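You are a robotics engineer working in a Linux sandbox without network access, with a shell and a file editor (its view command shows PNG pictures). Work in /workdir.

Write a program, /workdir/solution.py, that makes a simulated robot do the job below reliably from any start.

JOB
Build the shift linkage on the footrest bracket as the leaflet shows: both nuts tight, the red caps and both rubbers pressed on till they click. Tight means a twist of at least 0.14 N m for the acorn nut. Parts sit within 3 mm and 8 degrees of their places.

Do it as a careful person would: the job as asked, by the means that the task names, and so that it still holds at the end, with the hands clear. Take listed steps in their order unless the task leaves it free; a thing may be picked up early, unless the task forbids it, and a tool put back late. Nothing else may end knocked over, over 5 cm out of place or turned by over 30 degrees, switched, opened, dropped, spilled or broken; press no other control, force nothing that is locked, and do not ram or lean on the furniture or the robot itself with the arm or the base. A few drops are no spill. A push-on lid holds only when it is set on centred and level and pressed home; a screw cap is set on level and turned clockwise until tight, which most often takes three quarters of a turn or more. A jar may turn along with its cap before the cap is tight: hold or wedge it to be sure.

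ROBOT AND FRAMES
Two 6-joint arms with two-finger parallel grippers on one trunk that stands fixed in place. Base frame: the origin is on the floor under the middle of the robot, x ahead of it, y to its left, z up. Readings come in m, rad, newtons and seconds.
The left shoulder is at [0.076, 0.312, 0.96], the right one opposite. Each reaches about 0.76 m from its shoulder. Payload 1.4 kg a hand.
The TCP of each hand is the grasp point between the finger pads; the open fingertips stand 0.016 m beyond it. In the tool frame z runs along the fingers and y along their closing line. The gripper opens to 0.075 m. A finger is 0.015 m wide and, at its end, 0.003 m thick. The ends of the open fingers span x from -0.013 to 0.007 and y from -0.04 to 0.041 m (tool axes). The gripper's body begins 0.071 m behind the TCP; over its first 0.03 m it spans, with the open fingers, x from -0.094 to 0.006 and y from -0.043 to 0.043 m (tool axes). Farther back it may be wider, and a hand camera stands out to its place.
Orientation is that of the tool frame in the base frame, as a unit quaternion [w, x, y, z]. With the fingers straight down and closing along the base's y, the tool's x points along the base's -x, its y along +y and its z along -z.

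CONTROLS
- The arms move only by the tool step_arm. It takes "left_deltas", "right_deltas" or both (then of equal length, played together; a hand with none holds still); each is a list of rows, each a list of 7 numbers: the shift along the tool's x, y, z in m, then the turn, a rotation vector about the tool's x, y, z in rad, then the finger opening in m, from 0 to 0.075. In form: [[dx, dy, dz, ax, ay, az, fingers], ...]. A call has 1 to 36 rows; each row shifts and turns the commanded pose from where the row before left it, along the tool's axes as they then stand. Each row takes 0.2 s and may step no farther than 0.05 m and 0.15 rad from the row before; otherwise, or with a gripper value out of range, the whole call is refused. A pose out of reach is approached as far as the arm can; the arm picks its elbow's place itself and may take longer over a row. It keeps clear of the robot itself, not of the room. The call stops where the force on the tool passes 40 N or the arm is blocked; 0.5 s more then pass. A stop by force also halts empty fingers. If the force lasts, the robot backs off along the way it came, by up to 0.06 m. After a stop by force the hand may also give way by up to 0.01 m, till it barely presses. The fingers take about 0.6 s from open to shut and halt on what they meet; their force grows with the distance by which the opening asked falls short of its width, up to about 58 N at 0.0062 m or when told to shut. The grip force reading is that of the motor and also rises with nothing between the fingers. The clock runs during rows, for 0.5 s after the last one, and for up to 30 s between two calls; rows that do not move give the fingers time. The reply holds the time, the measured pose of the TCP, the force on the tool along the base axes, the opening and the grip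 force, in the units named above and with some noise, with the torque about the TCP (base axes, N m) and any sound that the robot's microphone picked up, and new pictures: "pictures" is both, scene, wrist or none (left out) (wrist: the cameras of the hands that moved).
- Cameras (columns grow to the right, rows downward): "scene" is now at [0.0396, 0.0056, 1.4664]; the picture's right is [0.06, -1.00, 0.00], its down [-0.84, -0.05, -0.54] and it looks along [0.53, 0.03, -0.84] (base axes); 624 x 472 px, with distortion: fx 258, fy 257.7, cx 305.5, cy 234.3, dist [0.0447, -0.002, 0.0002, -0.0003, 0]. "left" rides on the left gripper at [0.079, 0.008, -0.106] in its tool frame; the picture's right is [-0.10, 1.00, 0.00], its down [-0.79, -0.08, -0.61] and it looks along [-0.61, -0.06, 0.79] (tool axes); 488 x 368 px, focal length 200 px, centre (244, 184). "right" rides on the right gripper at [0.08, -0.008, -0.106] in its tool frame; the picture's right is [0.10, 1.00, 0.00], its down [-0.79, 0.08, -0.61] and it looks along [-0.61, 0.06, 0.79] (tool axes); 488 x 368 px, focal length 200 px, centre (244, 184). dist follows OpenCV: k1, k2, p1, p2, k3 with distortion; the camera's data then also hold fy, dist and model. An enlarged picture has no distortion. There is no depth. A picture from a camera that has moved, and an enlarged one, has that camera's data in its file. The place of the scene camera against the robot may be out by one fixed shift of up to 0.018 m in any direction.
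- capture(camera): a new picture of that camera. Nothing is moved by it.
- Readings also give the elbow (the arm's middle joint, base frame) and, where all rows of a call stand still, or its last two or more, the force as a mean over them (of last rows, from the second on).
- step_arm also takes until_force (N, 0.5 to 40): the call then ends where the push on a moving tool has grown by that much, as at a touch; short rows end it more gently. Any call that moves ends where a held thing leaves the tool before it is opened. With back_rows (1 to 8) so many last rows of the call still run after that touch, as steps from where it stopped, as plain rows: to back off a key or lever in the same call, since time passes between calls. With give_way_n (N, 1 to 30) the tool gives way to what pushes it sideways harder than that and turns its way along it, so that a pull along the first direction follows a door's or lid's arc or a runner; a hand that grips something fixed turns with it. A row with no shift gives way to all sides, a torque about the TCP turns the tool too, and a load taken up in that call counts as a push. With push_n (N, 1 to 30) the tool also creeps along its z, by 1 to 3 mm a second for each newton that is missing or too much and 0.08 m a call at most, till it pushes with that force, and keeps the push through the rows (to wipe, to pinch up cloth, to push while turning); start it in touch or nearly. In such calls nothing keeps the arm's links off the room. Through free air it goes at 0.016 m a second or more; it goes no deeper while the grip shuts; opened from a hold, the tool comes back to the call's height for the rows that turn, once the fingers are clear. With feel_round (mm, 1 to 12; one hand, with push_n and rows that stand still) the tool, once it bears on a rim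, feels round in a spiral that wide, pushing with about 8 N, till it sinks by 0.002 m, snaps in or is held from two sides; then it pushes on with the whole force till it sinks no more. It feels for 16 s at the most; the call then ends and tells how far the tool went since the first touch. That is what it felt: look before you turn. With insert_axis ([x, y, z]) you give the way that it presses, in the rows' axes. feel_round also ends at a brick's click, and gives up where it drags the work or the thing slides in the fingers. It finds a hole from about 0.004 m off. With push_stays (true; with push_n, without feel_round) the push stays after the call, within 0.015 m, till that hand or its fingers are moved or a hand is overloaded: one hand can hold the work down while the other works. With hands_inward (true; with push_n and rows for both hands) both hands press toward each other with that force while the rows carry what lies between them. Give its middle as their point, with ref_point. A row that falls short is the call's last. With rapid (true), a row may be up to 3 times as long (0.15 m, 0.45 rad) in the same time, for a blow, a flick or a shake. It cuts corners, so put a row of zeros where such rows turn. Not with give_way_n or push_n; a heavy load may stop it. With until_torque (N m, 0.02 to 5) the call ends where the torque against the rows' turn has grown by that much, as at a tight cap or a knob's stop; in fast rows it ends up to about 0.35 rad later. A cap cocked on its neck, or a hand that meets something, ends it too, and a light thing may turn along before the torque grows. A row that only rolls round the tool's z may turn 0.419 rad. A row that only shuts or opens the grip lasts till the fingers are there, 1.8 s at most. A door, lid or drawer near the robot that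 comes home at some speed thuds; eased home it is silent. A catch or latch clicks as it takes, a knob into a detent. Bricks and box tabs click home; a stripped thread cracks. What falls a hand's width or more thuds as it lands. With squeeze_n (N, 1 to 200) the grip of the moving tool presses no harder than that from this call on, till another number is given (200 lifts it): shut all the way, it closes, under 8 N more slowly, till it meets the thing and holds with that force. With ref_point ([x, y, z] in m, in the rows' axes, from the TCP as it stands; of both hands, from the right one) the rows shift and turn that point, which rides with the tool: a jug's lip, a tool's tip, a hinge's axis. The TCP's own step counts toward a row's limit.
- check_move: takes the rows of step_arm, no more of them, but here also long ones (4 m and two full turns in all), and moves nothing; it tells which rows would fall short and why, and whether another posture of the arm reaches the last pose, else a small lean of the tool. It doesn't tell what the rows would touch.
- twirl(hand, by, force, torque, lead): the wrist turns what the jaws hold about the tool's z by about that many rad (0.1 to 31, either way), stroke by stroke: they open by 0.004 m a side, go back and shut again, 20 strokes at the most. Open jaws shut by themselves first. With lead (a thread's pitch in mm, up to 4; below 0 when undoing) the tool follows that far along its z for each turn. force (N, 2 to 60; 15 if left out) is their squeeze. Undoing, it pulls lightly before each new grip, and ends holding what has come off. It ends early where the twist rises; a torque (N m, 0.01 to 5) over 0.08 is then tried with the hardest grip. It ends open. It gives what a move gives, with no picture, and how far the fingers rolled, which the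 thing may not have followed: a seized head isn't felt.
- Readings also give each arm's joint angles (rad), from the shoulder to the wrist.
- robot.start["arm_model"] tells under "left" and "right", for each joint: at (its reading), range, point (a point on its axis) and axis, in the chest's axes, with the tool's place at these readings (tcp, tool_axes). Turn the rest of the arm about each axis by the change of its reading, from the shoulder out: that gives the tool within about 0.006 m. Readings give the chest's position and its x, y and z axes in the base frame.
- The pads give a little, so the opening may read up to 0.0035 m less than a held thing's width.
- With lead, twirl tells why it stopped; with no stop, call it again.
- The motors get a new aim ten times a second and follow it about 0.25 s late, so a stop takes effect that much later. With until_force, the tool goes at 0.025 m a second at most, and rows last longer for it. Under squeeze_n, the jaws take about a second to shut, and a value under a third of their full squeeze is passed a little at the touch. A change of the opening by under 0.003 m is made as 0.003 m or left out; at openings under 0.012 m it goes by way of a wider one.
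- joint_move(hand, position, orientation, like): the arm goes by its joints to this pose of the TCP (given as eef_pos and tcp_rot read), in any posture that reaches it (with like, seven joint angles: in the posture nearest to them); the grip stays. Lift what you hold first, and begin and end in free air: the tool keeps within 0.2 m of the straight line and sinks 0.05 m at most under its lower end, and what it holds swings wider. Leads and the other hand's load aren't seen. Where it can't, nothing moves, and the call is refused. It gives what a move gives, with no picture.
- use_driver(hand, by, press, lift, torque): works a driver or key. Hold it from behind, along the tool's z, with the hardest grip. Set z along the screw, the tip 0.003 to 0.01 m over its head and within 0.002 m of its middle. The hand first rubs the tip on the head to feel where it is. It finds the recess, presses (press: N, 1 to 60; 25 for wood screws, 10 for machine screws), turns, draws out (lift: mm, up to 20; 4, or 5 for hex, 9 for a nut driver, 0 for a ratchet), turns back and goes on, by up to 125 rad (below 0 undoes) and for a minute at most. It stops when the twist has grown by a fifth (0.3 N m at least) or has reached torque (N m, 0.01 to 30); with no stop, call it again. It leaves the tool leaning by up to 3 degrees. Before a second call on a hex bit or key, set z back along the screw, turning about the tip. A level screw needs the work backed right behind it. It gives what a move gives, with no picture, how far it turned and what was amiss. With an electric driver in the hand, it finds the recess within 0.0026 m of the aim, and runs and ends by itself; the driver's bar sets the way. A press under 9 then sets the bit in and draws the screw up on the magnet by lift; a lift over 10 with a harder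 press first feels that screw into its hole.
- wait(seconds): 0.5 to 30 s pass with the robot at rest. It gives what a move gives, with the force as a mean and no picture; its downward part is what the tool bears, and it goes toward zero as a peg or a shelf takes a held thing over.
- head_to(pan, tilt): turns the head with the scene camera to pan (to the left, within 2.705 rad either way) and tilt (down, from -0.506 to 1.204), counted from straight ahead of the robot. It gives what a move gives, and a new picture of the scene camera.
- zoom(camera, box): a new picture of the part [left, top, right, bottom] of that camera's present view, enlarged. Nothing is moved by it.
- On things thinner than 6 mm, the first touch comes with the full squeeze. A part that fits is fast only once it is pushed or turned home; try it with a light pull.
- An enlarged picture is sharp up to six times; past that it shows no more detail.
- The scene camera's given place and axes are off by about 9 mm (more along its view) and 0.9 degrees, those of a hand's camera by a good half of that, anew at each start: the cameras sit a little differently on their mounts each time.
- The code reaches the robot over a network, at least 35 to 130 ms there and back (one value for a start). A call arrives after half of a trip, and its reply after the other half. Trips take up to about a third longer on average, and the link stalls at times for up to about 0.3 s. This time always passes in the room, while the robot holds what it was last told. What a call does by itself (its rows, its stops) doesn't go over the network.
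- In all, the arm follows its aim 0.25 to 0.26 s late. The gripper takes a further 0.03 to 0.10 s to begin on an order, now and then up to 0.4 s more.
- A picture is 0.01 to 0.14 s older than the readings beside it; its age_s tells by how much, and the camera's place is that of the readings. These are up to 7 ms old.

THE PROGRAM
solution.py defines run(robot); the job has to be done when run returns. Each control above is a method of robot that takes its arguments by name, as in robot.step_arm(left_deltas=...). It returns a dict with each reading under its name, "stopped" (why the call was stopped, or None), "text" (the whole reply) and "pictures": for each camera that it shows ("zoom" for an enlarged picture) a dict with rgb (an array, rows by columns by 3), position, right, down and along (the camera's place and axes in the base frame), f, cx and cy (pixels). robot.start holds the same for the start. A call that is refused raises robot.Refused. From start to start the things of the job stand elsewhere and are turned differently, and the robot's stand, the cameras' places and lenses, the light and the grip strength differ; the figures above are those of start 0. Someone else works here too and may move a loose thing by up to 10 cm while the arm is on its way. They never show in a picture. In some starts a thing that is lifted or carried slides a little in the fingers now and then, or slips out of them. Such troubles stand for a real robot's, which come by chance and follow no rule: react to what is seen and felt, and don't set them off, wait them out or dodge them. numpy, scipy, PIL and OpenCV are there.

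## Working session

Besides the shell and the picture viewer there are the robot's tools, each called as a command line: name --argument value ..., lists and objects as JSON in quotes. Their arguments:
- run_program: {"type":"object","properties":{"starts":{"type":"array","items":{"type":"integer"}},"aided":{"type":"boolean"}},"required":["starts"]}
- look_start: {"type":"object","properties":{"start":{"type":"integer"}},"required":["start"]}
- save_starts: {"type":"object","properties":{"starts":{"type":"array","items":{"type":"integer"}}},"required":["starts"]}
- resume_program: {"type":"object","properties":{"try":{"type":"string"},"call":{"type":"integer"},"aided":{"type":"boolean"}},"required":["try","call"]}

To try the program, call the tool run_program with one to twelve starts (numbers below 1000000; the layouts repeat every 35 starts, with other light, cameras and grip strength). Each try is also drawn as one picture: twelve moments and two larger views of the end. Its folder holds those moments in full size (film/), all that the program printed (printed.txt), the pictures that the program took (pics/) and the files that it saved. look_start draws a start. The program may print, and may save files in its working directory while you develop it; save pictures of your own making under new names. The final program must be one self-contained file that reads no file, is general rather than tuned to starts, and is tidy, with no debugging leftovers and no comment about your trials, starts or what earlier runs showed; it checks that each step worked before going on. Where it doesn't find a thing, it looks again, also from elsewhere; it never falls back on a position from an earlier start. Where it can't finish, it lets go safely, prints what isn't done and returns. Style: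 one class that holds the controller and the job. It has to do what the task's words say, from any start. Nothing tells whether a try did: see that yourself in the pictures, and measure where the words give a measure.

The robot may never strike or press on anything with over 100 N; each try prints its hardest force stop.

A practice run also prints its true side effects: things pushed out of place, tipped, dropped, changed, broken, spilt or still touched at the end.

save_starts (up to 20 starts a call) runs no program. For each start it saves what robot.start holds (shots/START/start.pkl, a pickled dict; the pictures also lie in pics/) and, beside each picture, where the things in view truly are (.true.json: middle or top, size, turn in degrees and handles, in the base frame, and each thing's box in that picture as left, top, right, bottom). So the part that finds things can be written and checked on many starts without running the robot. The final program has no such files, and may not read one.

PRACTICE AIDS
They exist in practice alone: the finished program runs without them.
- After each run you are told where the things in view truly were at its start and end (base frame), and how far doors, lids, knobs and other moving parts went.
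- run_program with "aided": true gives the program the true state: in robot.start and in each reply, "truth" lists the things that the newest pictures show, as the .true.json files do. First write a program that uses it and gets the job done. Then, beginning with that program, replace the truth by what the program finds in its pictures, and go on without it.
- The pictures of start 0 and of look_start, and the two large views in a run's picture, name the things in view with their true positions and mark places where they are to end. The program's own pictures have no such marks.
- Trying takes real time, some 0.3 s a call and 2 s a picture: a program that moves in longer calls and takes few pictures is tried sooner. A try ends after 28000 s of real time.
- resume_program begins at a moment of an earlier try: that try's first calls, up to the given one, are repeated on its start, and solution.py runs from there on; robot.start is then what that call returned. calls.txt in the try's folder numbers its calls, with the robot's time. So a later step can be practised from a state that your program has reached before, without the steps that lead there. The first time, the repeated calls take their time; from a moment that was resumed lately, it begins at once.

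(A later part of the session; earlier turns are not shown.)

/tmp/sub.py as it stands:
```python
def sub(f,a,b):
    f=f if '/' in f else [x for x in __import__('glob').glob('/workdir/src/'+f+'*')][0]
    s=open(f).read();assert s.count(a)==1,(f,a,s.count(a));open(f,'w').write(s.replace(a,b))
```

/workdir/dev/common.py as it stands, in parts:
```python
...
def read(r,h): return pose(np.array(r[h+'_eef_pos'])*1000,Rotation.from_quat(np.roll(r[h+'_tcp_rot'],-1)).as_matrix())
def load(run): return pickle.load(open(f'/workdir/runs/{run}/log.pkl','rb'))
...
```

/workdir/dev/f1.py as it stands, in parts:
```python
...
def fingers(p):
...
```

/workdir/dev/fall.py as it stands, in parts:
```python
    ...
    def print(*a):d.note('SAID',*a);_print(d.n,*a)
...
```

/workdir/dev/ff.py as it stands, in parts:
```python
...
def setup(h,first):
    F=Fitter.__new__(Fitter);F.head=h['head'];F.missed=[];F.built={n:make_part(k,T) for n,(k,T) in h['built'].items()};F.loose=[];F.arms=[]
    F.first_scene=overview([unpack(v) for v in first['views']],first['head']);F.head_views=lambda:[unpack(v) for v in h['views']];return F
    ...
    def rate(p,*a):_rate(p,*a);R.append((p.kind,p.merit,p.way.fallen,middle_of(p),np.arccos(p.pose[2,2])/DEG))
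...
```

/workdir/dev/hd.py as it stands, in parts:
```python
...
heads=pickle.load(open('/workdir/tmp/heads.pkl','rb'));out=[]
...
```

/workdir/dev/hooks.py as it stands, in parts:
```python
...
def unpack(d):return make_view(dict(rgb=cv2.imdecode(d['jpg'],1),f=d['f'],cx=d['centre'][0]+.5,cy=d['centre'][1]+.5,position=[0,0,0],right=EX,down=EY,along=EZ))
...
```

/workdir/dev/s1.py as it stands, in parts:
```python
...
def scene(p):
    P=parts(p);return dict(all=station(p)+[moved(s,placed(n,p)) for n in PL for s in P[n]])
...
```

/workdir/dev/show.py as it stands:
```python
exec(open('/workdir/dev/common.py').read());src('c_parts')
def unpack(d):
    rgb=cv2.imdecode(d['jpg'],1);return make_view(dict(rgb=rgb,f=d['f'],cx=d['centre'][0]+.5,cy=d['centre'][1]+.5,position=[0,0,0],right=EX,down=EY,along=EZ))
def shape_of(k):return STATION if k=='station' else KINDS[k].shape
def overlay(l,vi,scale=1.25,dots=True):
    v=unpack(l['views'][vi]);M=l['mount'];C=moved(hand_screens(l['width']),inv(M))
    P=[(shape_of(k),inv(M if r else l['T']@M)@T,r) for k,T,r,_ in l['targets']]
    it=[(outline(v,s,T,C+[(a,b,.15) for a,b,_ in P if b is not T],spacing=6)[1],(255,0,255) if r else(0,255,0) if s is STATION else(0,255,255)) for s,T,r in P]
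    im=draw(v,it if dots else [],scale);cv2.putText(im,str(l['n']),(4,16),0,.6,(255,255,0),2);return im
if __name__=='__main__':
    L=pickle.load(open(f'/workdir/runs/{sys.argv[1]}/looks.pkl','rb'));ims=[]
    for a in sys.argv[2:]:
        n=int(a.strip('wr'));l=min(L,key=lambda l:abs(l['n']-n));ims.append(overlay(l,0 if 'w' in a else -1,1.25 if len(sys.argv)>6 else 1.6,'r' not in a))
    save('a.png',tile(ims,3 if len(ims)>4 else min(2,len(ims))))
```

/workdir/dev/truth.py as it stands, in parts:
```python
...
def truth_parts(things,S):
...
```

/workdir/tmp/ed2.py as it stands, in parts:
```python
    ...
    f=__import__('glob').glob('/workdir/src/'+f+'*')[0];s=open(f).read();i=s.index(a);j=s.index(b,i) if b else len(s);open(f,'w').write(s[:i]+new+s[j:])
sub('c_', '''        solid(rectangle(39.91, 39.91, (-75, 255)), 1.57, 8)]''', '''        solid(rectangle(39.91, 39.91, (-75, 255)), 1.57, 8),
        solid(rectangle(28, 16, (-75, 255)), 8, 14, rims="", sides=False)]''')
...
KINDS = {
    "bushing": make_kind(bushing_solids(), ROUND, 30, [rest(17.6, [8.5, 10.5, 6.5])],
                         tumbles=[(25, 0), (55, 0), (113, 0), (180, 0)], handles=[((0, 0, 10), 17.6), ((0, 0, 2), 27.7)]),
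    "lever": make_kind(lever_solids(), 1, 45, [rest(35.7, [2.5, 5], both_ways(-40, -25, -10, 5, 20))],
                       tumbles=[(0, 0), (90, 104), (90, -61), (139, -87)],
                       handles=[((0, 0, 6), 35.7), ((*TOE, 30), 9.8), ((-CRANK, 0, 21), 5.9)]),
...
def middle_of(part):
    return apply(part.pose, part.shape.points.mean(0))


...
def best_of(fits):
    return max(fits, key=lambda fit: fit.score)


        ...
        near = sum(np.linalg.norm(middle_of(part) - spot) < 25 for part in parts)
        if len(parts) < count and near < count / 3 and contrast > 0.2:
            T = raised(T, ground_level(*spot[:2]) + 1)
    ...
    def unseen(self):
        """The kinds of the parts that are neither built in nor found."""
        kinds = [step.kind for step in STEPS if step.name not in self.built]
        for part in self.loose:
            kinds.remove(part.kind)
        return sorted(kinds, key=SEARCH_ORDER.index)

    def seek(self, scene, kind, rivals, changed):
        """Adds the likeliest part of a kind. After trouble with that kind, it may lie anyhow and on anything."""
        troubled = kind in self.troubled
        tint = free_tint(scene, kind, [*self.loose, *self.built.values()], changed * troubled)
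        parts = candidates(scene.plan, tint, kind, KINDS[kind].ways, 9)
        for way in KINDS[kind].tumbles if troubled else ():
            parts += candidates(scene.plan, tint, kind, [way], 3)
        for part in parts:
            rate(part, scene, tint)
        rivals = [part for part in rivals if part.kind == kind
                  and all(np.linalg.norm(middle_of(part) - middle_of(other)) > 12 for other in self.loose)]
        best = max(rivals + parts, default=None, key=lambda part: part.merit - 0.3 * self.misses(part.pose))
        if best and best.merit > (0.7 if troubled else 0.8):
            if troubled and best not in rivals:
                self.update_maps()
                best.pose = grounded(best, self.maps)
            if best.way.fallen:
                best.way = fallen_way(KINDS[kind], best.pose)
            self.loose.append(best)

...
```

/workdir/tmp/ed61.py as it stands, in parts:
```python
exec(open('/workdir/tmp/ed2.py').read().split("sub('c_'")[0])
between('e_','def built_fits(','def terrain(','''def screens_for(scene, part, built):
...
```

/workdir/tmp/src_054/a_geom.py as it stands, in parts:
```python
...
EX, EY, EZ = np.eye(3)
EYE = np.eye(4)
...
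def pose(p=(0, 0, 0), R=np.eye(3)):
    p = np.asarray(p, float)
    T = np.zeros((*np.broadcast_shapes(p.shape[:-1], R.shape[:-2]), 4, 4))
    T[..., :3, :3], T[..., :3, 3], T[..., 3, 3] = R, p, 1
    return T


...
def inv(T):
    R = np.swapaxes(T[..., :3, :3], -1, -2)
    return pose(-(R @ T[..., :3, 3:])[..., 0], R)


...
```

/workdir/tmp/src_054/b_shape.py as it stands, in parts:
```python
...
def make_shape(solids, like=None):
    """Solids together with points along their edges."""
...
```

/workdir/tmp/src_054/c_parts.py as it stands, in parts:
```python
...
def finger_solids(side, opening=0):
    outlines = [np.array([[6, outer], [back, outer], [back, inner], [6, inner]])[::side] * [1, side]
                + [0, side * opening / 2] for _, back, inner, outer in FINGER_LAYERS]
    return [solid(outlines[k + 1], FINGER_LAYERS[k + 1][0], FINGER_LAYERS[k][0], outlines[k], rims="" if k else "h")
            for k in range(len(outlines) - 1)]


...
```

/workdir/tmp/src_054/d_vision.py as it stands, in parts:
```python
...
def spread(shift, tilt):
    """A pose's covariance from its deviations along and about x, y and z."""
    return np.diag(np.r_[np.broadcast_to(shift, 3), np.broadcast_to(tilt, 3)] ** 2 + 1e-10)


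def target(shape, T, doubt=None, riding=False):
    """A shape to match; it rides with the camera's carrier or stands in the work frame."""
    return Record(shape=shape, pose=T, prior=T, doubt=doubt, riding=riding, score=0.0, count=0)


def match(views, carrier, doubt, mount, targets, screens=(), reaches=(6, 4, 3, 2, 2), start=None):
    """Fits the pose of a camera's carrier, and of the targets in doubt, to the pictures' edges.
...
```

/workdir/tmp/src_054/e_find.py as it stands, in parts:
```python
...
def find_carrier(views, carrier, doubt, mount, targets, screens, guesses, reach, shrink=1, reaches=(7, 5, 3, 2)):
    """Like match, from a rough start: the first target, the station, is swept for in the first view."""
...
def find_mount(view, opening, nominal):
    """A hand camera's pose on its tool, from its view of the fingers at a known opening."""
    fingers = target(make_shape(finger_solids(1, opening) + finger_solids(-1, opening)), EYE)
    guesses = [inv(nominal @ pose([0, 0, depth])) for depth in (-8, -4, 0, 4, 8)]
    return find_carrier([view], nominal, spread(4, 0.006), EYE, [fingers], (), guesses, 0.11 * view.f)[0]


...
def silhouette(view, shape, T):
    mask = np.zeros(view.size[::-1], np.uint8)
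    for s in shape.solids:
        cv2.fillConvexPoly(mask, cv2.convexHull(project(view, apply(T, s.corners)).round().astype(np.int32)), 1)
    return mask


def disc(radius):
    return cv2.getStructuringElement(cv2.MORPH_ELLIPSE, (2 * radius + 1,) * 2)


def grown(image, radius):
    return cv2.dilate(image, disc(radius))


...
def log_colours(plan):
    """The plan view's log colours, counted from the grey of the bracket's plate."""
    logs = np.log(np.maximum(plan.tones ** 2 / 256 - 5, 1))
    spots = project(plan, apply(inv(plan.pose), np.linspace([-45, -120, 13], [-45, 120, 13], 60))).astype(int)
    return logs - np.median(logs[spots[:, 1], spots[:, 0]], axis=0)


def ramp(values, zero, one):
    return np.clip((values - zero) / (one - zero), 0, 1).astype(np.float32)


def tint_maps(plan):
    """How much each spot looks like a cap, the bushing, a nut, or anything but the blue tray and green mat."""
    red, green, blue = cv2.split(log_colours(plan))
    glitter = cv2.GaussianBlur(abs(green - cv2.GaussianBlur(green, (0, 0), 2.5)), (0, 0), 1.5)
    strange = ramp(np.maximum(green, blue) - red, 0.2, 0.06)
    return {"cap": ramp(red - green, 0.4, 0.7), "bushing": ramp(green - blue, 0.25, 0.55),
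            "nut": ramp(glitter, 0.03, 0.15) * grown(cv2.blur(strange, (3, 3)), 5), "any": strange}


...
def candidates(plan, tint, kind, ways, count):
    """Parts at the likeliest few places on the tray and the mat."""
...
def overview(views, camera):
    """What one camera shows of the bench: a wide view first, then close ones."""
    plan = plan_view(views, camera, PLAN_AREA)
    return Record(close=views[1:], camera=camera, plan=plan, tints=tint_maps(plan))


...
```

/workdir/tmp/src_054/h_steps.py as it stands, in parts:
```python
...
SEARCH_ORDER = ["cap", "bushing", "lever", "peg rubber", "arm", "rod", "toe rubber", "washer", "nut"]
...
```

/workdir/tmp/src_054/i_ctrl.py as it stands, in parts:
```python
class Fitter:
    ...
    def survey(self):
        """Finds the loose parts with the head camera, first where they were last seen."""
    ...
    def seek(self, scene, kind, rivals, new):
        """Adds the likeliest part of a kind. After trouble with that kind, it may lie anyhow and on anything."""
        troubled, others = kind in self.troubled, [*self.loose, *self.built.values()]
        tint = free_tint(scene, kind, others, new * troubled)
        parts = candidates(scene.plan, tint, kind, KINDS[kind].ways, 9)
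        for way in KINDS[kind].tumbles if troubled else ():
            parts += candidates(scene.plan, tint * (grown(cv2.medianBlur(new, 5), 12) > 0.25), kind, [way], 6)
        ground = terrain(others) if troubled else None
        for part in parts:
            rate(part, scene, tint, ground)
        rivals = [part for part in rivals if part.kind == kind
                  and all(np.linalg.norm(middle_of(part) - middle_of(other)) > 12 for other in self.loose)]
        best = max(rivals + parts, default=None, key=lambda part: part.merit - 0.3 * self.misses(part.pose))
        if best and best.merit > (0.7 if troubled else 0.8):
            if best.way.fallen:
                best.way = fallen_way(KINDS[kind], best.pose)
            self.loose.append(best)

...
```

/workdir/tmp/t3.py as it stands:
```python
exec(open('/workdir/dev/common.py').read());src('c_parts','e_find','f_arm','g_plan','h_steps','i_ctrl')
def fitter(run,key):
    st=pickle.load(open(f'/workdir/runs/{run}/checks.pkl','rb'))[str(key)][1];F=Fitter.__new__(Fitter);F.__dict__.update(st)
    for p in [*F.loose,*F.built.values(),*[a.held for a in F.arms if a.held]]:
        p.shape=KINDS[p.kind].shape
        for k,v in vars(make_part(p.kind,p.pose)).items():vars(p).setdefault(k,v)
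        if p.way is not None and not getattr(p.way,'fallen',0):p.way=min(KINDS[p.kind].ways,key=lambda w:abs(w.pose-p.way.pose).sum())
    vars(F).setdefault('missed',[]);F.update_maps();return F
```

View /workdir/tmp/a.png

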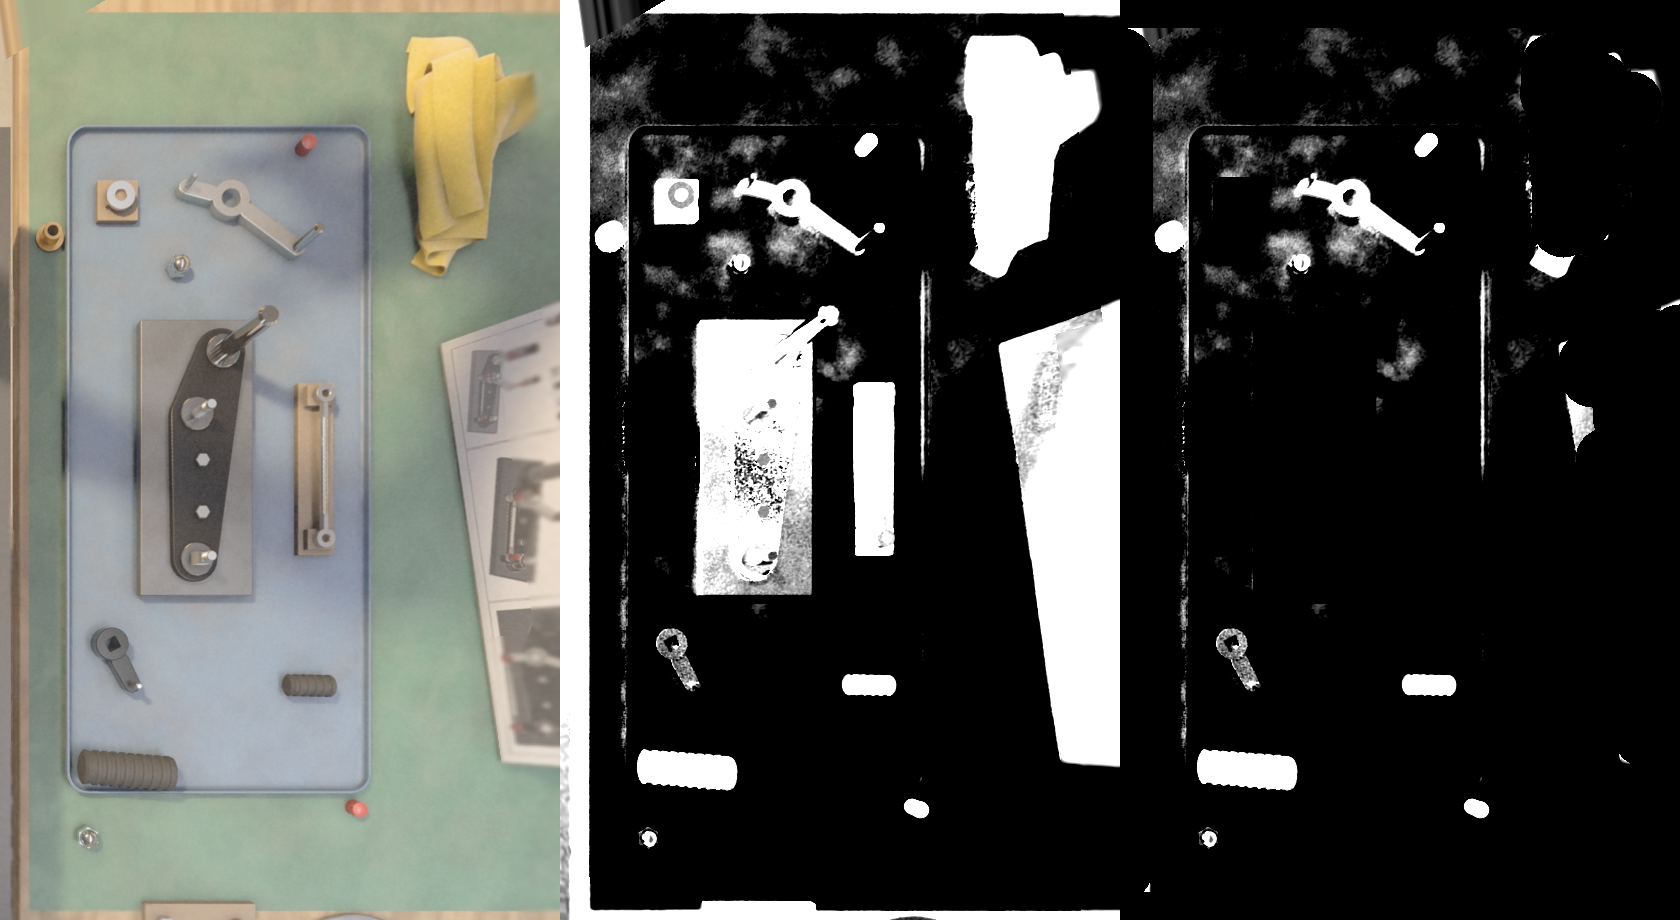

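```bash
cd /workdir; export OMP_NUM_THREADS=1; cat > tmp/q30.py <<'E'
__name__='x';exec(open('/workdir/dev/ff.py').read());exec(open('/workdir/tmp/t3.py').read().split('\n',1)[1])
for f in sorted(glob.glob('/workdir/runs/05[0-4]*/heads.pkl')):
    H=pickle.load(open(f,'rb'));h=H[0]
    if h['built'] or h['S'] is None:continue
    V=[unpack(v) for v in h['views']];sc=overview(V,h['head']);r,g,b=cv2.split(log_colours(sc.plan));bl=np.maximum(g,b)-r;o=[]
    for p in truth_parts(h['things'],h['S']):
        if p.kind in('arm','lever','toe rubber','washer'):
            m=silhouette(sc.plan,p.shape,inv(sc.plan.pose)@p.pose);ring=(grown(m,10)-grown(m,3))>0;m=cv2.erode(m,disc(1))>0
            o.append(f"{p.kind[:3]} bl {np.median(bl[m]):5.2f}/{np.median(bl[ring]):5.2f} g {np.median(g[m]):5.2f}/{np.median(g[ring]):5.2f}")
    print(f[14:25],' | '.join(o))
E
timeout 200 python3 tmp/q30.py &
cat > tmp/q31.py <<'E'
__name__='x';exec(open('/workdir/dev/ff.py').read());exec(open('/workdir/tmp/t3.py').read().split('\n',1)[1])
for f in sorted(glob.glob('/workdir/runs/054*/looks.pkl'))[:3]:
    L=pickle.load(open(f,'rb'));print([(l['n'],l['hand'],len(l['views']),round(l['width'])) for l in L[:12]],L[0]['views'][0]['f'])
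E
python3 tmp/q31.py; sed -n 1,153p src/d_vision.py; wait
```

```text
[(25, 'left', 1, 75), (27, 'left', 1, 75), (29, 'left', 1, 75), (31, 'left', 1, 75), (33, 'left', 1, 75), (39, 'right', 1, 75), (41, 'right', 1, 75), (43, 'right', 1, 75), (45, 'right', 1, 75), (58, 'left', 2, 32), (61, 'left', 2, 32), (64, 'left', 2, 32)] 200.3
[(25, 'left', 1, 75), (27, 'left', 1, 75), (29, 'left', 1, 75), (31, 'left', 1, 75), (33, 'left', 1, 75), (39, 'right', 1, 75), (41, 'right', 1, 75), (43, 'right', 1, 75), (56, 'left', 2, 33), (59, 'left', 2, 33), (62, 'left', 2, 33), (65, 'left', 2, 33)] 200.3
[(25, 'left', 1, 75), (27, 'left', 1, 75), (29, 'left', 1, 75), (31, 'left', 1, 75), (33, 'left', 1, 75), (39, 'right', 1, 75), (41, 'right', 1, 75), (43, 'right', 1, 75), (45, 'right', 1, 75), (58, 'left', 2, 32), (61, 'left', 2, 32), (64, 'left', 2, 32)] 200.3
# ---------------------------------------------------------------- matching shapes to pictures

def make_view(picture):
    axes = np.transpose([picture[name] for name in ("right", "down", "along")])
    rgb = np.asarray(picture["rgb"])
    return Record(rgb=rgb, f=picture["f"], centre=np.array([picture["cx"], picture["cy"]]) - 0.5,
                  size=np.array(rgb.shape[1::-1]), maps={},
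                  pose=pose(np.array(picture["position"]) * 1000, Rotation.from_matrix(axes).as_matrix()),
                  tones=cv2.GaussianBlur(np.sqrt(rgb.astype(np.float32) + 8) * 16, (0, 0), 0.8))


def project(view, points):
    return points[..., :2] / np.maximum(points[..., 2:], 1e-3) * view.f + view.centre


def in_frame(view, pixels, margin=3):
    return ((pixels > margin) & (pixels < view.size - 1 - margin)).all(-1)


def moved(screens, T):
    return [(shape, T @ place, slack) for shape, place, slack in screens]


def outline(view, shape, T, screens=(), spacing=4):
    """Visible edge points of a shape at T (camera frame): indices, pixels and normals."""
    eye = inv(T)[:3, 3]
    front, front2 = (((eye - shape.points) * n).sum(1) > 0 for n in shape.normals)
    index = np.flatnonzero(np.where(shape.smooth, front != front2, front | front2))
    points = apply(T, shape.points[index])
    pixels = project(view, points)
    normals = unit(project(view, points + 0.1 * shape.along[index] @ T[:3, :3].T) - pixels)[:, ::-1] * [1, -1]
    cells = np.c_[pixels // spacing, np.arctan2(*normals.T) % np.pi // 0.8] @ [1e6, 1e2, 1]
    keep = np.flatnonzero(in_frame(view, pixels) & (points[:, 2] > 10))
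    keep = keep[~hidden(shape, eye, shape.points[index[keep]])]
    keep = keep[np.unique(cells[keep], return_index=True)[1]]
    for screen, place, slack in screens:
        back = inv(place)
        keep = keep[~hidden(screen, back[:3, 3], apply(back, points[keep]), slack)]
    return index[keep], pixels[keep], normals[keep]


def find_edges(view, pixels, normals, reach):
    """Distance along each normal to the likeliest edge, and that edge's weight."""
    steps = np.arange(-reach - 1, reach + 1.01, 0.5)
    profile = 0
    for side in (-1.5, 0, 1.5):
        spots = (pixels + side * normals[:, ::-1] * [1, -1])[:, None] + steps[:, None] * normals[:, None]
        profile = profile + cv2.remap(view.tones, spots.astype(np.float32), None, cv2.INTER_LINEAR,
                                      borderMode=cv2.BORDER_REPLICATE)
    slope = np.linalg.norm(profile[:, 2:] - profile[:, :-2], axis=2) / 3
    a, b, c, steps = slope[:, :-2], slope[:, 1:-1], slope[:, 2:], steps[2:-2]
    merit = np.where((b >= a) & (b > c), np.sqrt(b) * np.exp(-0.5 * (steps / (0.6 * reach)) ** 2), 0)
    best = np.arange(len(pixels)), merit.argmax(1)
    weight = np.where(merit[best] > 0, np.clip((b[best] - 2.5) / 10, 0, 1), 0)
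    shift = steps[best[1]] + 0.25 * (a - c)[best] / np.minimum((a - 2 * b + c)[best], -1e-6)
    return np.where(weight > 0, shift, 0), weight


def edge_maps(view, shrink):
    """How strongly each pixel shows an edge, for twelve directions."""
    if shrink not in view.maps:
        tones = cv2.resize(view.tones, None, fx=1 / shrink, fy=1 / shrink, interpolation=cv2.INTER_AREA)
        gx, gy = (cv2.Sobel(tones, cv2.CV_32F, k, 1 - k, scale=1 / 8) for k in (1, 0))
        xx, xy, yy = (gx * gx).sum(2), (gx * gy).sum(2), (gy * gy).sum(2)
        power = xx + yy + 1e-6
        strength = np.sqrt(power) / (np.sqrt(power) + 5)
        maps = []
        for angle in np.arange(12) * np.pi / 6:
            response = strength * np.maximum(0, ((xx - yy) * np.cos(angle) + 2 * xy * np.sin(angle)) / power) ** 2
            maps.append(cv2.GaussianBlur(response, (0, 0), 1.1) - cv2.GaussianBlur(response, (0, 0), 7))
        view.maps[shrink] = np.array(maps, np.float32)
    return view.maps[shrink]


def best_shift(view, pixels, normals, reach, shrink=1):
    """The shift in pixels, up to reach, that lays an outline best on the picture, and its merit."""
    maps, r = edge_maps(view, shrink), int(reach / shrink)
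    bins = np.round(np.arctan2(normals[:, 1], normals[:, 0]) / np.pi * 12).astype(int) % 12
    total = np.zeros((2 * r + 1, 2 * r + 1), np.float32)
    for (x, y), k in zip((np.round((pixels + 0.5) / shrink - 0.5).astype(int) - r).tolist(), bins):
        patch = maps[k, max(y, 0):max(y + 2 * r + 1, 0), max(x, 0):max(x + 2 * r + 1, 0)]
        top, left = max(-y, 0), max(-x, 0)
        total[top:top + patch.shape[0], left:left + patch.shape[1]] += patch
    row, column = np.unravel_index(total.argmax(), total.shape)
    return np.array([column - r, row - r]) * shrink, float(total[row, column])


def spread(shift, tilt):
    """A pose's covariance from its deviations along and about x, y and z."""
    return np.diag(np.r_[np.broadcast_to(shift, 3), np.broadcast_to(tilt, 3)] ** 2 + 1e-10)


def target(shape, T, doubt=None, riding=False):
    """A shape to match; it rides with the camera's carrier or stands in the work frame."""
    return Record(shape=shape, pose=T, prior=T, doubt=doubt, riding=riding, score=0.0, count=0)


def match(views, carrier, doubt, mount, targets, screens=(), reaches=(6, 4, 3, 2, 2), start=None):
    """Fits the pose of a camera's carrier, and of the targets in doubt, to the pictures' edges.

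    Screens ride with the carrier and only cover things. Returns the carrier's pose and the
    information that the pictures hold about it; targets get their pose and score.
    """
    T = carrier if start is None else start
    loose = [t for t in targets if t.doubt is not None]
    slots = {id(t): slice(6 * k + 6, 6 * k + 12) for k, t in enumerate(loose)}
    priors = np.zeros((6 * len(loose) + 6,) * 2)
    for k, covariance in enumerate([doubt] + [t.doubt for t in loose]):
        priors[6 * k:6 * k + 6, 6 * k:6 * k + 6] = np.linalg.inv(covariance)

    def seen_from(t):
        return inv(mount if t.riding else T @ mount)

    for reach in reaches:
        found = []
        for t in targets:
            others = moved(screens, inv(mount))
            others += [(o.shape, seen_from(o) @ o.pose, 0.15) for o in targets if o is not t]
            for view in views:
                index, pixels, normals = outline(view, t.shape, seen_from(t) @ t.pose, others)
                if len(index):
                    shift, weight = find_edges(view, pixels, normals, reach)
                    found.append((t, view, index, pixels + shift[:, None] * normals, normals, weight))
        for _ in range(3):
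            H = priors.copy()
            b = priors @ np.concatenate([gap(T, carrier)] + [gap(t.pose, t.prior) for t in loose])
            for t in targets:
                t.score = t.count = 0
            for t, view, index, edges, normals, weight in found:
                V, points = seen_from(t), apply(t.pose, t.shape.points[index])
                P = apply(V, points)
                miss = ((edges - project(view, P)) * normals).sum(1)
                scale = view.f / P[:, 2]
                slope = np.c_[normals, -(normals * P[:, :2]).sum(1) / P[:, 2]] * scale[:, None] @ V[:3, :3]
                J = np.zeros((len(index), len(b)))
                if not t.riding:
                    J[:, :6] = -np.c_[slope, np.cross(points - T[:3, 3], slope)]
                if t.doubt is not None:
                    J[:, slots[id(t)]] = np.c_[slope, np.cross(points - t.pose[:3, 3], slope)]
                trust = weight / (1 + (miss / (0.3 * reach)) ** 2) ** 2 / (0.4 + 0.04 * scale ** 2)
                H += J.T @ (J * trust[:, None])
                b += J.T @ (trust * miss)
                t.score += (weight * (abs(miss) < 0.8 + 0.1 * scale)).sum()
                t.count += len(index)
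            step = np.linalg.solve(H, b)
            T = nudged(T, step[:6])
            for t in loose:
                t.pose = nudged(t.pose, step[slots[id(t)]])
    for t in targets:
        t.score /= max(t.count, 1)
    return T, np.linalg.inv(np.linalg.inv(H)[:6, :6]) - priors[:6, :6]


050_start12 lev bl -0.03/ 0.31 g  0.20/-0.10 | was bl  0.03/-0.21 g  0.69/ 0.23 | arm bl -0.05/ 0.33 g -1.30/ 0.38 | toe bl -0.08/ 0.32 g -0.62/ 0.37
050_start13 lev bl -0.01/ 0.20 g  0.17/ 0.25 | was bl  0.10/-0.22 g  0.67/ 0.27 | arm bl -0.06/ 0.31 g -1.42/ 0.29 | toe bl -0.09/ 0.29 g -0.76/ 0.21
050_start17 lev bl -0.05/ 0.29 g  0.05/-0.13 | was bl  0.01/-0.20 g  0.51/ 0.09 | arm bl -0.02/ 0.32 g -1.41/ 0.31 | toe bl -0.09/ 0.29 g -0.76/ 0.28
050_start18 lev bl -0.00/ 0.25 g  0.11/ 0.13 | was bl  0.05/-0.21 g  0.71/ 0.13 | arm bl -0.03/ 0.32 g -1.35/ 0.25 | toe bl -0.07/ 0.32 g -0.74/ 0.23
050_start19 lev bl -0.05/ 0.30 g -0.06/-0.37 | was bl  0.07/-0.16 g  0.36/-0.46 | arm bl -0.04/ 0.27 g -1.22/ 0.31 | toe bl -0.10/ 0.27 g -0.75/ 0.22
050_start4/ lev bl -0.03/ 0.30 g -0.02/ 0.06 | was bl -0.00/-0.20 g  0.56/ 0.22 | arm bl -0.02/ 0.33 g -1.28/ 0.36 | toe bl -0.12/ 0.29 g -0.70/ 0.27
050_start6/ lev bl -0.01/ 0.27 g  0.05/ 0.00 | was bl  0.02/-0.22 g  0.64/ 0.17 | arm bl -0.02/ 0.26 g -1.37/ 0.21 | toe bl -0.10/ 0.28 g -0.80/ 0.20
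050_start8/ lev bl -0.05/ 0.24 g  0.27/-0.13 | was bl  0.01/-0.23 g  0.59/ 0.16 | arm bl -0.02/ 0.26 g -0.99/ 0.25 | toe bl -0.11/ 0.30 g -0.70/ 0.39
051_start1/ lev bl -0.01/ 0.23 g  0.15/ 0.21 | was bl  0.06/-0.23 g  0.76/ 0.20 | arm bl -0.05/ 0.30 g -1.40/ 0.18 | toe bl -0.09/ 0.28 g -0.78/ 0.18
051_start10 lev bl -0.03/ 0.23 g  0.01/ 0.03 | was bl  0.01/-0.22 g  0.54/ 0.06 | arm bl  0.02/ 0.30 g -0.91/ 0.19 | toe bl -0.08/ 0.32 g -0.68/ 0.29
051_start11 lev bl -0.02/ 0.30 g  0.11/-0.06 | was bl  0.05/-0.19 g  0.62/ 0.05 | arm bl -0.02/ 0.34 g -1.24/ 0.33 | toe bl -0.07/ 0.37 g -0.73/ 0.29
051_start14 lev bl -0.01/ 0.26 g  0.15/-0.08 | was bl  0.05/-0.20 g  0.64/ 0.12 | arm bl -0.05/ 0.30 g -1.31/ 0.26 | toe bl -0.10/ 0.32 g -0.91/ 0.26
051_start2/ lev bl  0.00/ 0.28 g -0.01/ 0.11 | was bl  0.04/-0.18 g  0.65/ 0.08 | arm bl -0.04/ 0.28 g -1.26/ 0.29 | toe bl -0.08/ 0.31 g -0.73/ 0.32
051_start3/ lev bl -0.07/ 0.21 g  0.11/ 0.02 | was bl  0.02/-0.24 g  0.48/ 0.11 | arm bl -0.03/ 0.31 g -1.30/ 0.38 | toe bl -0.08/ 0.27 g -0.67/ 0.30
051_start5/ lev bl -0.00/ 0.24 g  0.06/ 0.11 | was bl  0.05/-0.21 g  0.77/ 0.20 | arm bl  0.06/ 0.29 g -0.76/ 0.09 | toe bl -0.10/ 0.32 g -0.85/ 0.25
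051_start7/ lev bl -0.02/ 0.23 g  0.04/ 0.07 | was bl  0.05/-0.23 g  0.70/ 0.12 | arm bl  0.03/ 0.28 g -0.94/ 0.16 | toe bl -0.10/ 0.28 g -0.76/ 0.19
052_start35 lev bl -0.04/ 0.26 g  0.12/ 0.07 | was bl -0.00/-0.22 g  0.54/ 0.41 | arm bl -0.04/ 0.28 g -1.16/ 0.49 | toe bl -0.10/ 0.26 g -0.53/ 0.43
052_start36 lev bl -0.02/ 0.19 g  0.15/ 0.21 | was bl  0.05/-0.23 g  0.68/ 0.22 | arm bl -0.04/ 0.29 g -1.30/ 0.24 | toe bl -0.09/ 0.28 g -0.72/ 0.24
052_start37 lev bl -0.02/ 0.30 g  0.10/ 0.10 | was bl  0.04/-0.20 g  0.62/ 0.12 | arm bl -0.02/ 0.32 g -1.24/ 0.39 | toe bl -0.09/ 0.35 g -0.64/ 0.41
052_start38 lev bl -0.04/ 0.23 g  0.17/ 0.08 | was bl  0.03/-0.22 g  0.61/ 0.13 | arm bl -0.02/ 0.31 g -1.37/ 0.32 | toe bl -0.07/ 0.27 g -0.73/ 0.23
052_start40 lev bl -0.01/ 0.21 g  0.07/ 0.12 | was bl  0.04/-0.22 g  0.66/ 0.26 | arm bl  0.05/ 0.28 g -0.66/ 0.23 | toe bl -0.08/ 0.33 g -0.71/ 0.38
052_start42 lev bl -0.02/ 0.24 g -0.01/-0.01 | was bl  0.00/-0.21 g  0.74/-0.03 | arm bl  0.03/ 0.28 g -0.94/ 0.11 | toe bl -0.07/ 0.29 g -0.88/ 0.14
052_start44 lev bl -0.01/ 0.28 g -0.04/-0.01 | was bl  0.00/-0.21 g  0.60/ 0.12 | arm bl -0.02/ 0.29 g -1.35/ 0.23 | toe bl -0.07/ 0.31 g -0.80/ 0.29
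052_start45 lev bl -0.02/ 0.25 g  0.05/ 0.09 | was bl  0.04/-0.22 g  0.64/ 0.13 | arm bl  0.02/ 0.31 g -0.99/ 0.17 | toe bl -0.09/ 0.33 g -0.72/ 0.26
052_start46 lev bl -0.04/ 0.31 g  0.11/-0.08 | was bl  0.07/-0.19 g  0.54/ 0.16 | arm bl -0.00/ 0.36 g -1.20/ 0.39 | toe bl -0.07/ 0.40 g -0.68/ 0.33
052_start49 lev bl -0.03/ 0.26 g  0.09/-0.15 | was bl  0.02/-0.22 g  0.56/ 0.03 | arm bl -0.02/ 0.29 g -1.23/ 0.29 | toe bl -0.08/ 0.31 g -0.99/ 0.29
053_start39 lev bl -0.02/ 0.27 g -0.01/ 0.04 | was bl -0.00/-0.22 g  0.61/ 0.20 | arm bl -0.04/ 0.32 g -1.28/ 0.33 | toe bl -0.11/ 0.29 g -0.72/ 0.24
053_start41 lev bl -0.01/ 0.29 g  0.00/-0.04 | was bl  0.04/-0.22 g  0.55/ 0.15 | arm bl -0.02/ 0.28 g -1.26/ 0.25 | toe bl -0.08/ 0.30 g -0.74/ 0.25
053_start47 lev bl -0.05/ 0.31 g  0.19/-0.14 | was bl  0.02/-0.20 g  0.59/ 0.23 | arm bl -0.03/ 0.31 g -1.13/ 0.45 | toe bl -0.06/ 0.31 g -0.52/ 0.45
053_start48 lev bl -0.01/ 0.21 g  0.16/ 0.17 | was bl  0.05/-0.23 g  0.68/ 0.17 | arm bl -0.05/ 0.32 g -1.42/ 0.28 | toe bl -0.07/ 0.30 g -0.76/ 0.22
053_start49 lev bl -0.02/ 0.26 g  0.09/-0.15 | was bl  0.02/-0.21 g  0.55/ 0.02 | arm bl -0.02/ 0.29 g -1.23/ 0.29 | toe bl -0.08/ 0.31 g -1.01/ 0.29
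053_start50 lev bl -0.04/ 0.28 g  0.07/-0.11 | was bl  0.02/-0.15 g  0.61/-0.26 | arm bl  0.01/ 0.27 g -0.94/ 0.14 | toe bl -0.10/ 0.31 g -0.85/ 0.28
053_start51 lev bl  0.02/ 0.35 g -0.04/-0.12 | was bl  0.06/-0.19 g  0.62/ 0.13 | arm bl  0.02/ 0.34 g -1.09/ 0.20 | toe bl -0.06/ 0.39 g -0.69/ 0.34
053_start52 lev bl -0.07/ 0.34 g  0.03/-0.35 | was bl  0.01/-0.23 g  0.36/ 0.25 | arm bl -0.01/ 0.37 g -1.40/ 0.37 | toe bl -0.09/ 0.32 g -0.67/ 0.33
053_start54 lev bl -0.01/ 0.29 g  0.22/-0.14 | was bl  0.06/-0.15 g  0.74/-0.24 | arm bl -0.07/ 0.30 g -1.49/ 0.20 | toe bl -0.13/ 0.28 g -0.77/ 0.10
053_start81 lev bl -0.02/ 0.27 g  0.12/-0.04 | was bl  0.04/-0.19 g  0.69/ 0.09 | arm bl -0.04/ 0.32 g -1.40/ 0.20 | toe bl -0.08/ 0.34 g -0.85/ 0.17
054_start20 lev bl -0.06/ 0.35 g  0.05/-0.30 | was bl  0.03/-0.20 g  0.46/ 0.28 | arm bl -0.04/ 0.36 g -1.38/ 0.38 | toe bl -0.11/ 0.30 g -0.66/ 0.23
054_start21 lev bl -0.01/ 0.24 g  0.09/ 0.08 | was bl  0.01/-0.22 g  0.75/ 0.07 | arm bl -0.03/ 0.30 g -1.35/ 0.13 | toe bl -0.11/ 0.29 g -0.89/ 0.08
054_start22 lev bl -0.02/ 0.27 g  0.01/-0.04 | was bl  0.02/-0.23 g  0.55/ 0.13 | arm bl -0.02/ 0.29 g -1.17/ 0.21 | toe bl -0.09/ 0.31 g -0.73/ 0.28
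054_start23 lev bl -0.01/ 0.28 g -0.02/-0.05 | was bl  0.02/-0.20 g  0.56/ 0.01 | arm bl -0.02/ 0.26 g -0.99/ 0.15 | toe bl -0.07/ 0.30 g -0.87/ 0.29
054_start24 lev bl -0.01/ 0.30 g  0.15/-0.12 | was bl  0.07/-0.13 g  0.69/-0.33 | arm bl  0.05/ 0.28 g -0.91/ 0.10 | toe bl -0.09/ 0.31 g -0.77/ 0.21
054_start25 lev bl -0.02/ 0.29 g -0.03/-0.04 | was bl  0.03/-0.23 g  0.54/ 0.16 | arm bl -0.03/ 0.29 g -1.24/ 0.25 | toe bl -0.11/ 0.33 g -0.83/ 0.34
054_start26 lev bl -0.00/ 0.23 g  0.06/ 0.15 | was bl  0.10/-0.21 g  0.64/ 0.25 | arm bl  0.14/ 0.31 g -0.59/ 0.25 | toe bl -0.06/ 0.38 g -0.71/ 0.32
054_start27 lev bl -0.01/ 0.20 g  0.14/ 0.01 | was bl  0.08/-0.22 g  0.75/ 0.14 | arm bl  0.10/ 0.30 g -0.53/ 0.10 | toe bl -0.09/ 0.33 g -0.81/ 0.26
054_start28 lev bl -0.01/ 0.20 g  0.22/ 0.07 | was bl  0.08/-0.21 g  0.75/ 0.10 | arm bl  0.08/ 0.28 g -0.53/ 0.12 | toe bl -0.06/ 0.30 g -0.80/ 0.19
054_start29 lev bl -0.03/ 0.31 g  0.02/-0.16 | was bl  0.04/-0.14 g  0.54/-0.29 | arm bl -0.04/ 0.30 g -1.38/ 0.26 | toe bl -0.10/ 0.28 g -0.71/ 0.27
```

```bash
cd /workdir; export OMP_NUM_THREADS=1; cat > tmp/e60.py <<'E'
exec(open('/workdir/tmp/ed2.py').read().split("sub('c_'")[0])
sub('e_','''    guesses = [inv(nominal @ pose([0, 0, depth])) for depth in (-8, -4, 0, 4, 8)]
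    return find_carrier([view], nominal, spread(4, 0.006), EYE, [fingers], (), guesses, 0.11 * view.f)[0]
''','''    fits = []
    for depths in np.arange(-21, 22, 3).reshape(3, -1):
        guesses = inv(nominal @ pose(np.outer(depths, EZ)))
        mount, _ = find_carrier([view], nominal, spread(5, 0.006), EYE, [fingers], (), guesses, 0.13 * view.f)
        fits.append(Record(pose=mount, score=fingers.score))
    return best_of(fits).pose
''')
sub('e_','''    strange = ramp(np.maximum(green, blue) - red, 0.2, 0.06)
''','''    darkness = np.maximum(-0.15 - green, 0)
    strange = ramp(np.maximum(green, blue) - red - 0.2 * darkness, 0.2, 0.06)
''')
sub('e_','near < count / 3 and','near < min(count / 3, 3) and')
sub('i_','''        parts = candidates(scene.plan, tint, kind, KINDS[kind].ways, 9)
        for way in''','''        likely = candidates(scene.plan, tint, kind, KINDS[kind].ways, 21)
        parts = likely[:9]
        for way in''')
sub('i_','''            rate(part, scene, tint, ground)
        rivals =''','''            rate(part, scene, tint, ground)
        for part in likely[9:] if all(part.merit < 1.15 for part in parts) else ():
            rate(part, scene, tint, ground)
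            parts.append(part)
        rivals =''')
E
python3 tmp/e60.py
cat > tmp/q31.py <<'E'
__name__='x';exec(open('/workdir/dev/ff.py').read());exec(open('/workdir/tmp/t3.py').read().split('\n',1)[1])
for f in sorted(glob.glob('/workdir/runs/05[34]*/looks.pkl')):
    L=pickle.load(open(f,'rb'));o=[];t0=time.time()
    for hand,side in(('left',1),('right',-1)):
        l=[l for l in L if l['hand']==hand and l['width']>74]
        if not l:continue
        l=l[0];v=unpack(l['views'][0]);M=l['mount'];sh=make_shape(finger_solids(1,l['width'])+finger_solids(-1,l['width']))
        N=find_mount(v,l['width'],pose([79.5,7.8*side,-106.2],M[:3,:3]));s=[]
        for X in(M,N):t=target(sh,EYE);match([v],X,spread(.01,.0001),EYE,[t],(),(2,));s.append(t.score)
        o.append(f"{s[0]:.2f} {s[1]:.2f} {((M[:3,3]-[79.5,7.8*side,-106.2])@M[:3,:3]).round(1)} d {((N[:3,3]-M[:3,3])@M[:3,:3]).round(1)}")
    print(f[14:25],f'{time.time()-t0:.1f}s',' | '.join(o),flush=True)
E
timeout 300 python3 tmp/q31.py > tmp/q31.out &
cat > tmp/q32.py <<'E'
__name__='x';exec(open('/workdir/dev/ff.py').read());exec(open('/workdir/tmp/t3.py').read().split('\n',1)[1])
SEARCH_ORDER[-2:]=['washer','nut']
for r in sys.argv[1:]:
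    H=pickle.load(open(f'/workdir/runs/{r}/heads.pkl','rb'));h=H[0];F=setup(h,h);F.troubled=set();t0=time.time();F.survey();o=[]
    T=truth_parts(h['things'],h['S'])
    for p in F.loose:
        e=min(np.linalg.norm(middle_of(t)-middle_of(p)) for t in T if t.kind==p.kind);o.append(f"{p.kind[:3]} {p.merit:.2f}"+(f'({e:.0f}mm)' if e>3 else ''))
    print(r,f'{time.time()-t0:.0f}s',F.unseen(),*o,flush=True)
E
timeout 200 python3 tmp/q32.py 054_start2{6,7,8,4,9,0} 050_start19 053_start52; wait; cat tmp/q31.out
```

```text
054_start26 10s [] rod 0.87 was 1.00 cap 1.82 cap 1.80 bus 1.74 lev 1.51 peg 1.58 arm 1.60 toe 1.54 nut 1.47 nut 1.34
054_start27 10s [] rod 0.98 was 1.06 cap 1.87 cap 1.86 bus 1.79 lev 1.49 peg 1.65 arm 1.66 toe 1.75 nut 1.56 nut 1.43
054_start28 11s [] rod 1.01 was 1.08 cap 1.82 cap 1.76 bus 1.81 lev 1.49 peg 1.54 arm 1.69 toe 1.63 nut 1.54 nut 1.51
054_start24 11s [] rod 0.89 was 1.06 cap 1.80 cap 1.79 bus 1.72 lev 1.63 peg 1.65 arm 1.70 toe 1.67 nut 1.62 nut 1.36
054_start29 15s [] rod 0.94 was 1.06 cap 1.82 cap 1.81 bus 1.84 lev 1.61 peg 1.51 arm 1.65 toe 1.83 nut 1.63 nut 1.53
054_start20 17s [] rod 1.05 was 1.22 cap 1.86 cap 1.79 bus 1.75 lev 1.59 peg 1.59 arm 1.69 toe 1.75 nut 1.58 nut 1.33
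050_start19 18s [] rod 0.96 was 1.02 cap 1.86 cap 1.69 bus 1.78 lev 1.63 peg 1.53 arm 1.60 toe 1.79 nut 1.52 nut 1.36
053_start52 17s [] rod 1.01 was 1.17 cap 1.85 cap 1.81 bus 1.83 lev 1.54 peg 1.49 arm 1.68 toe 1.74 nut 1.50 nut 1.44
053_start39 0.7s 0.81 0.81 [7.  0.6 4.3] d [ 0.1 -0.3  0.7] | 0.90 0.88 [2.  1.  5.1] d [-0.  -0.2  0.3]
053_start41 0.7s 0.87 0.86 [ 0.6  0.5 -4.7] d [ 0.2 -0.2  0.9] | 0.93 0.92 [-1.1 -1.6  4. ] d [0.  0.1 0.2]
053_start47 0.7s 0.82 0.82 [-4.1  0.8 -0.6] d [ 0.1 -0.2  0.4] | 0.84 0.81 [-1.8  1.4  2. ] d [-0.   0.1  0.1]
053_start48 0.7s 0.90 0.90 [ 0.2 -2.7 -1.7] d [ 0.4 -0.3  0.8] | 0.85 0.86 [ 2.6 -0.2 -2.5] d [-0.1  0.   0.3]
053_start49 0.7s 0.85 0.84 [ 3.3 -2.7 -1.7] d [ 0.3 -0.2  0.6] | 0.84 0.83 [-1.2 -0.6 -2.6] d [-0.3 -0.2  0.4]
053_start50 0.7s 0.79 0.79 [-1.9 -0.2  7.7] d [-0.6 -0.3  1. ] | 0.84 0.84 [-0.5  0.6 -2. ] d [-0.2 -0.4  0.8]
053_start51 0.7s 0.73 0.72 [ 1.9 -4.6  4.5] d [ 0.1 -0.2  0.8] | 0.86 0.86 [  4.   -1.  -11.2] d [-0.9  0.   0.5]
053_start52 0.6s 0.78 0.81 [ 3.5  4.2 -9.7] d [0.3 0.1 0.5] | 0.90 0.89 [4.  4.2 5.2] d [ 0.  -0.3  0.2]
053_start54 0.7s 0.77 0.77 [-3.1 -0.5  0.1] d [-0.1 -0.3  0.5] | 0.93 0.93 [-4.  -0.4 -4.5] d [-0.   0.2  0.1]
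053_start81 0.7s 0.77 0.75 [ 0.5 -0.4  3.3] d [ 0.8 -0.1  0.8] | 0.81 0.80 [-0.6 -3.1 -9.5] d [-0.6 -0.4  0.7]
054_start20 0.6s 0.81 0.81 [0.5 1.4 4.7] d [ 0.4 -0.4  0.8] | 0.89 0.89 [ 3.4  0.6 -0.6] d [ 0.  -0.1  0.1]
054_start21 0.6s 0.90 0.90 [ 2.4 -3.2  5.5] d [0.4 0.1 0.5] | 0.82 0.81 [4.2 0.3 6.8] d [-0.2 -0.3  0.3]
054_start22 0.6s 0.81 0.80 [  0.2  -1.  -11.8] d [ 0.1 -0.3  0.8] | 0.86 0.84 [-1.6  1.6  2.1] d [ 0.1 -0.   0.2]
054_start23 0.7s 0.75 0.75 [ 1.7 -4.1  2.3] d [-0.5 -0.1  0.7] | 0.84 0.83 [-1.1  1.2  5.6] d [-0.2 -0.1  0.2]
054_start24 0.7s 0.76 0.75 [-0.6  2.9  2.7] d [-0.  -0.4  0.4] | 0.94 0.95 [-0.5 -5.2 -4.1] d [ 0.2 -0.2  0.2]
054_start25 0.7s 0.55 0.83 [-4.2  3.   3.9] d [ 3.7 -1.3 10.8] | 0.84 0.84 [-1.8 -0.5 -5.6] d [-0.3 -0.   0.5]
054_start26 0.7s 0.80 0.79 [3.1 2.2 0.7] d [ 0.5 -0.3  0.8] | 0.86 0.86 [ 4.  -2.  -2.5] d [-0.2  0.   0.3]
054_start27 0.7s 0.87 0.87 [-0.7 -1.2  3. ] d [0.2 0.1 0.5] | 0.87 0.86 [-2.4 -2.2  2.5] d [-0.4  0.   0.3]
054_start28 0.7s 0.91 0.93 [-3.2  1.1  8.1] d [0.  0.1 0.3] | 0.83 0.82 [ -3.4   3.4 -11.3] d [-0.3  0.1  0.3]
054_start29 0.7s 0.83 0.81 [ 7.  -4.5  2.3] d [-0.4 -0.1  0.4] | 0.84 0.83 [ 2.4 -0.   1.5] d [-0.5 -0.2  0.6]
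```

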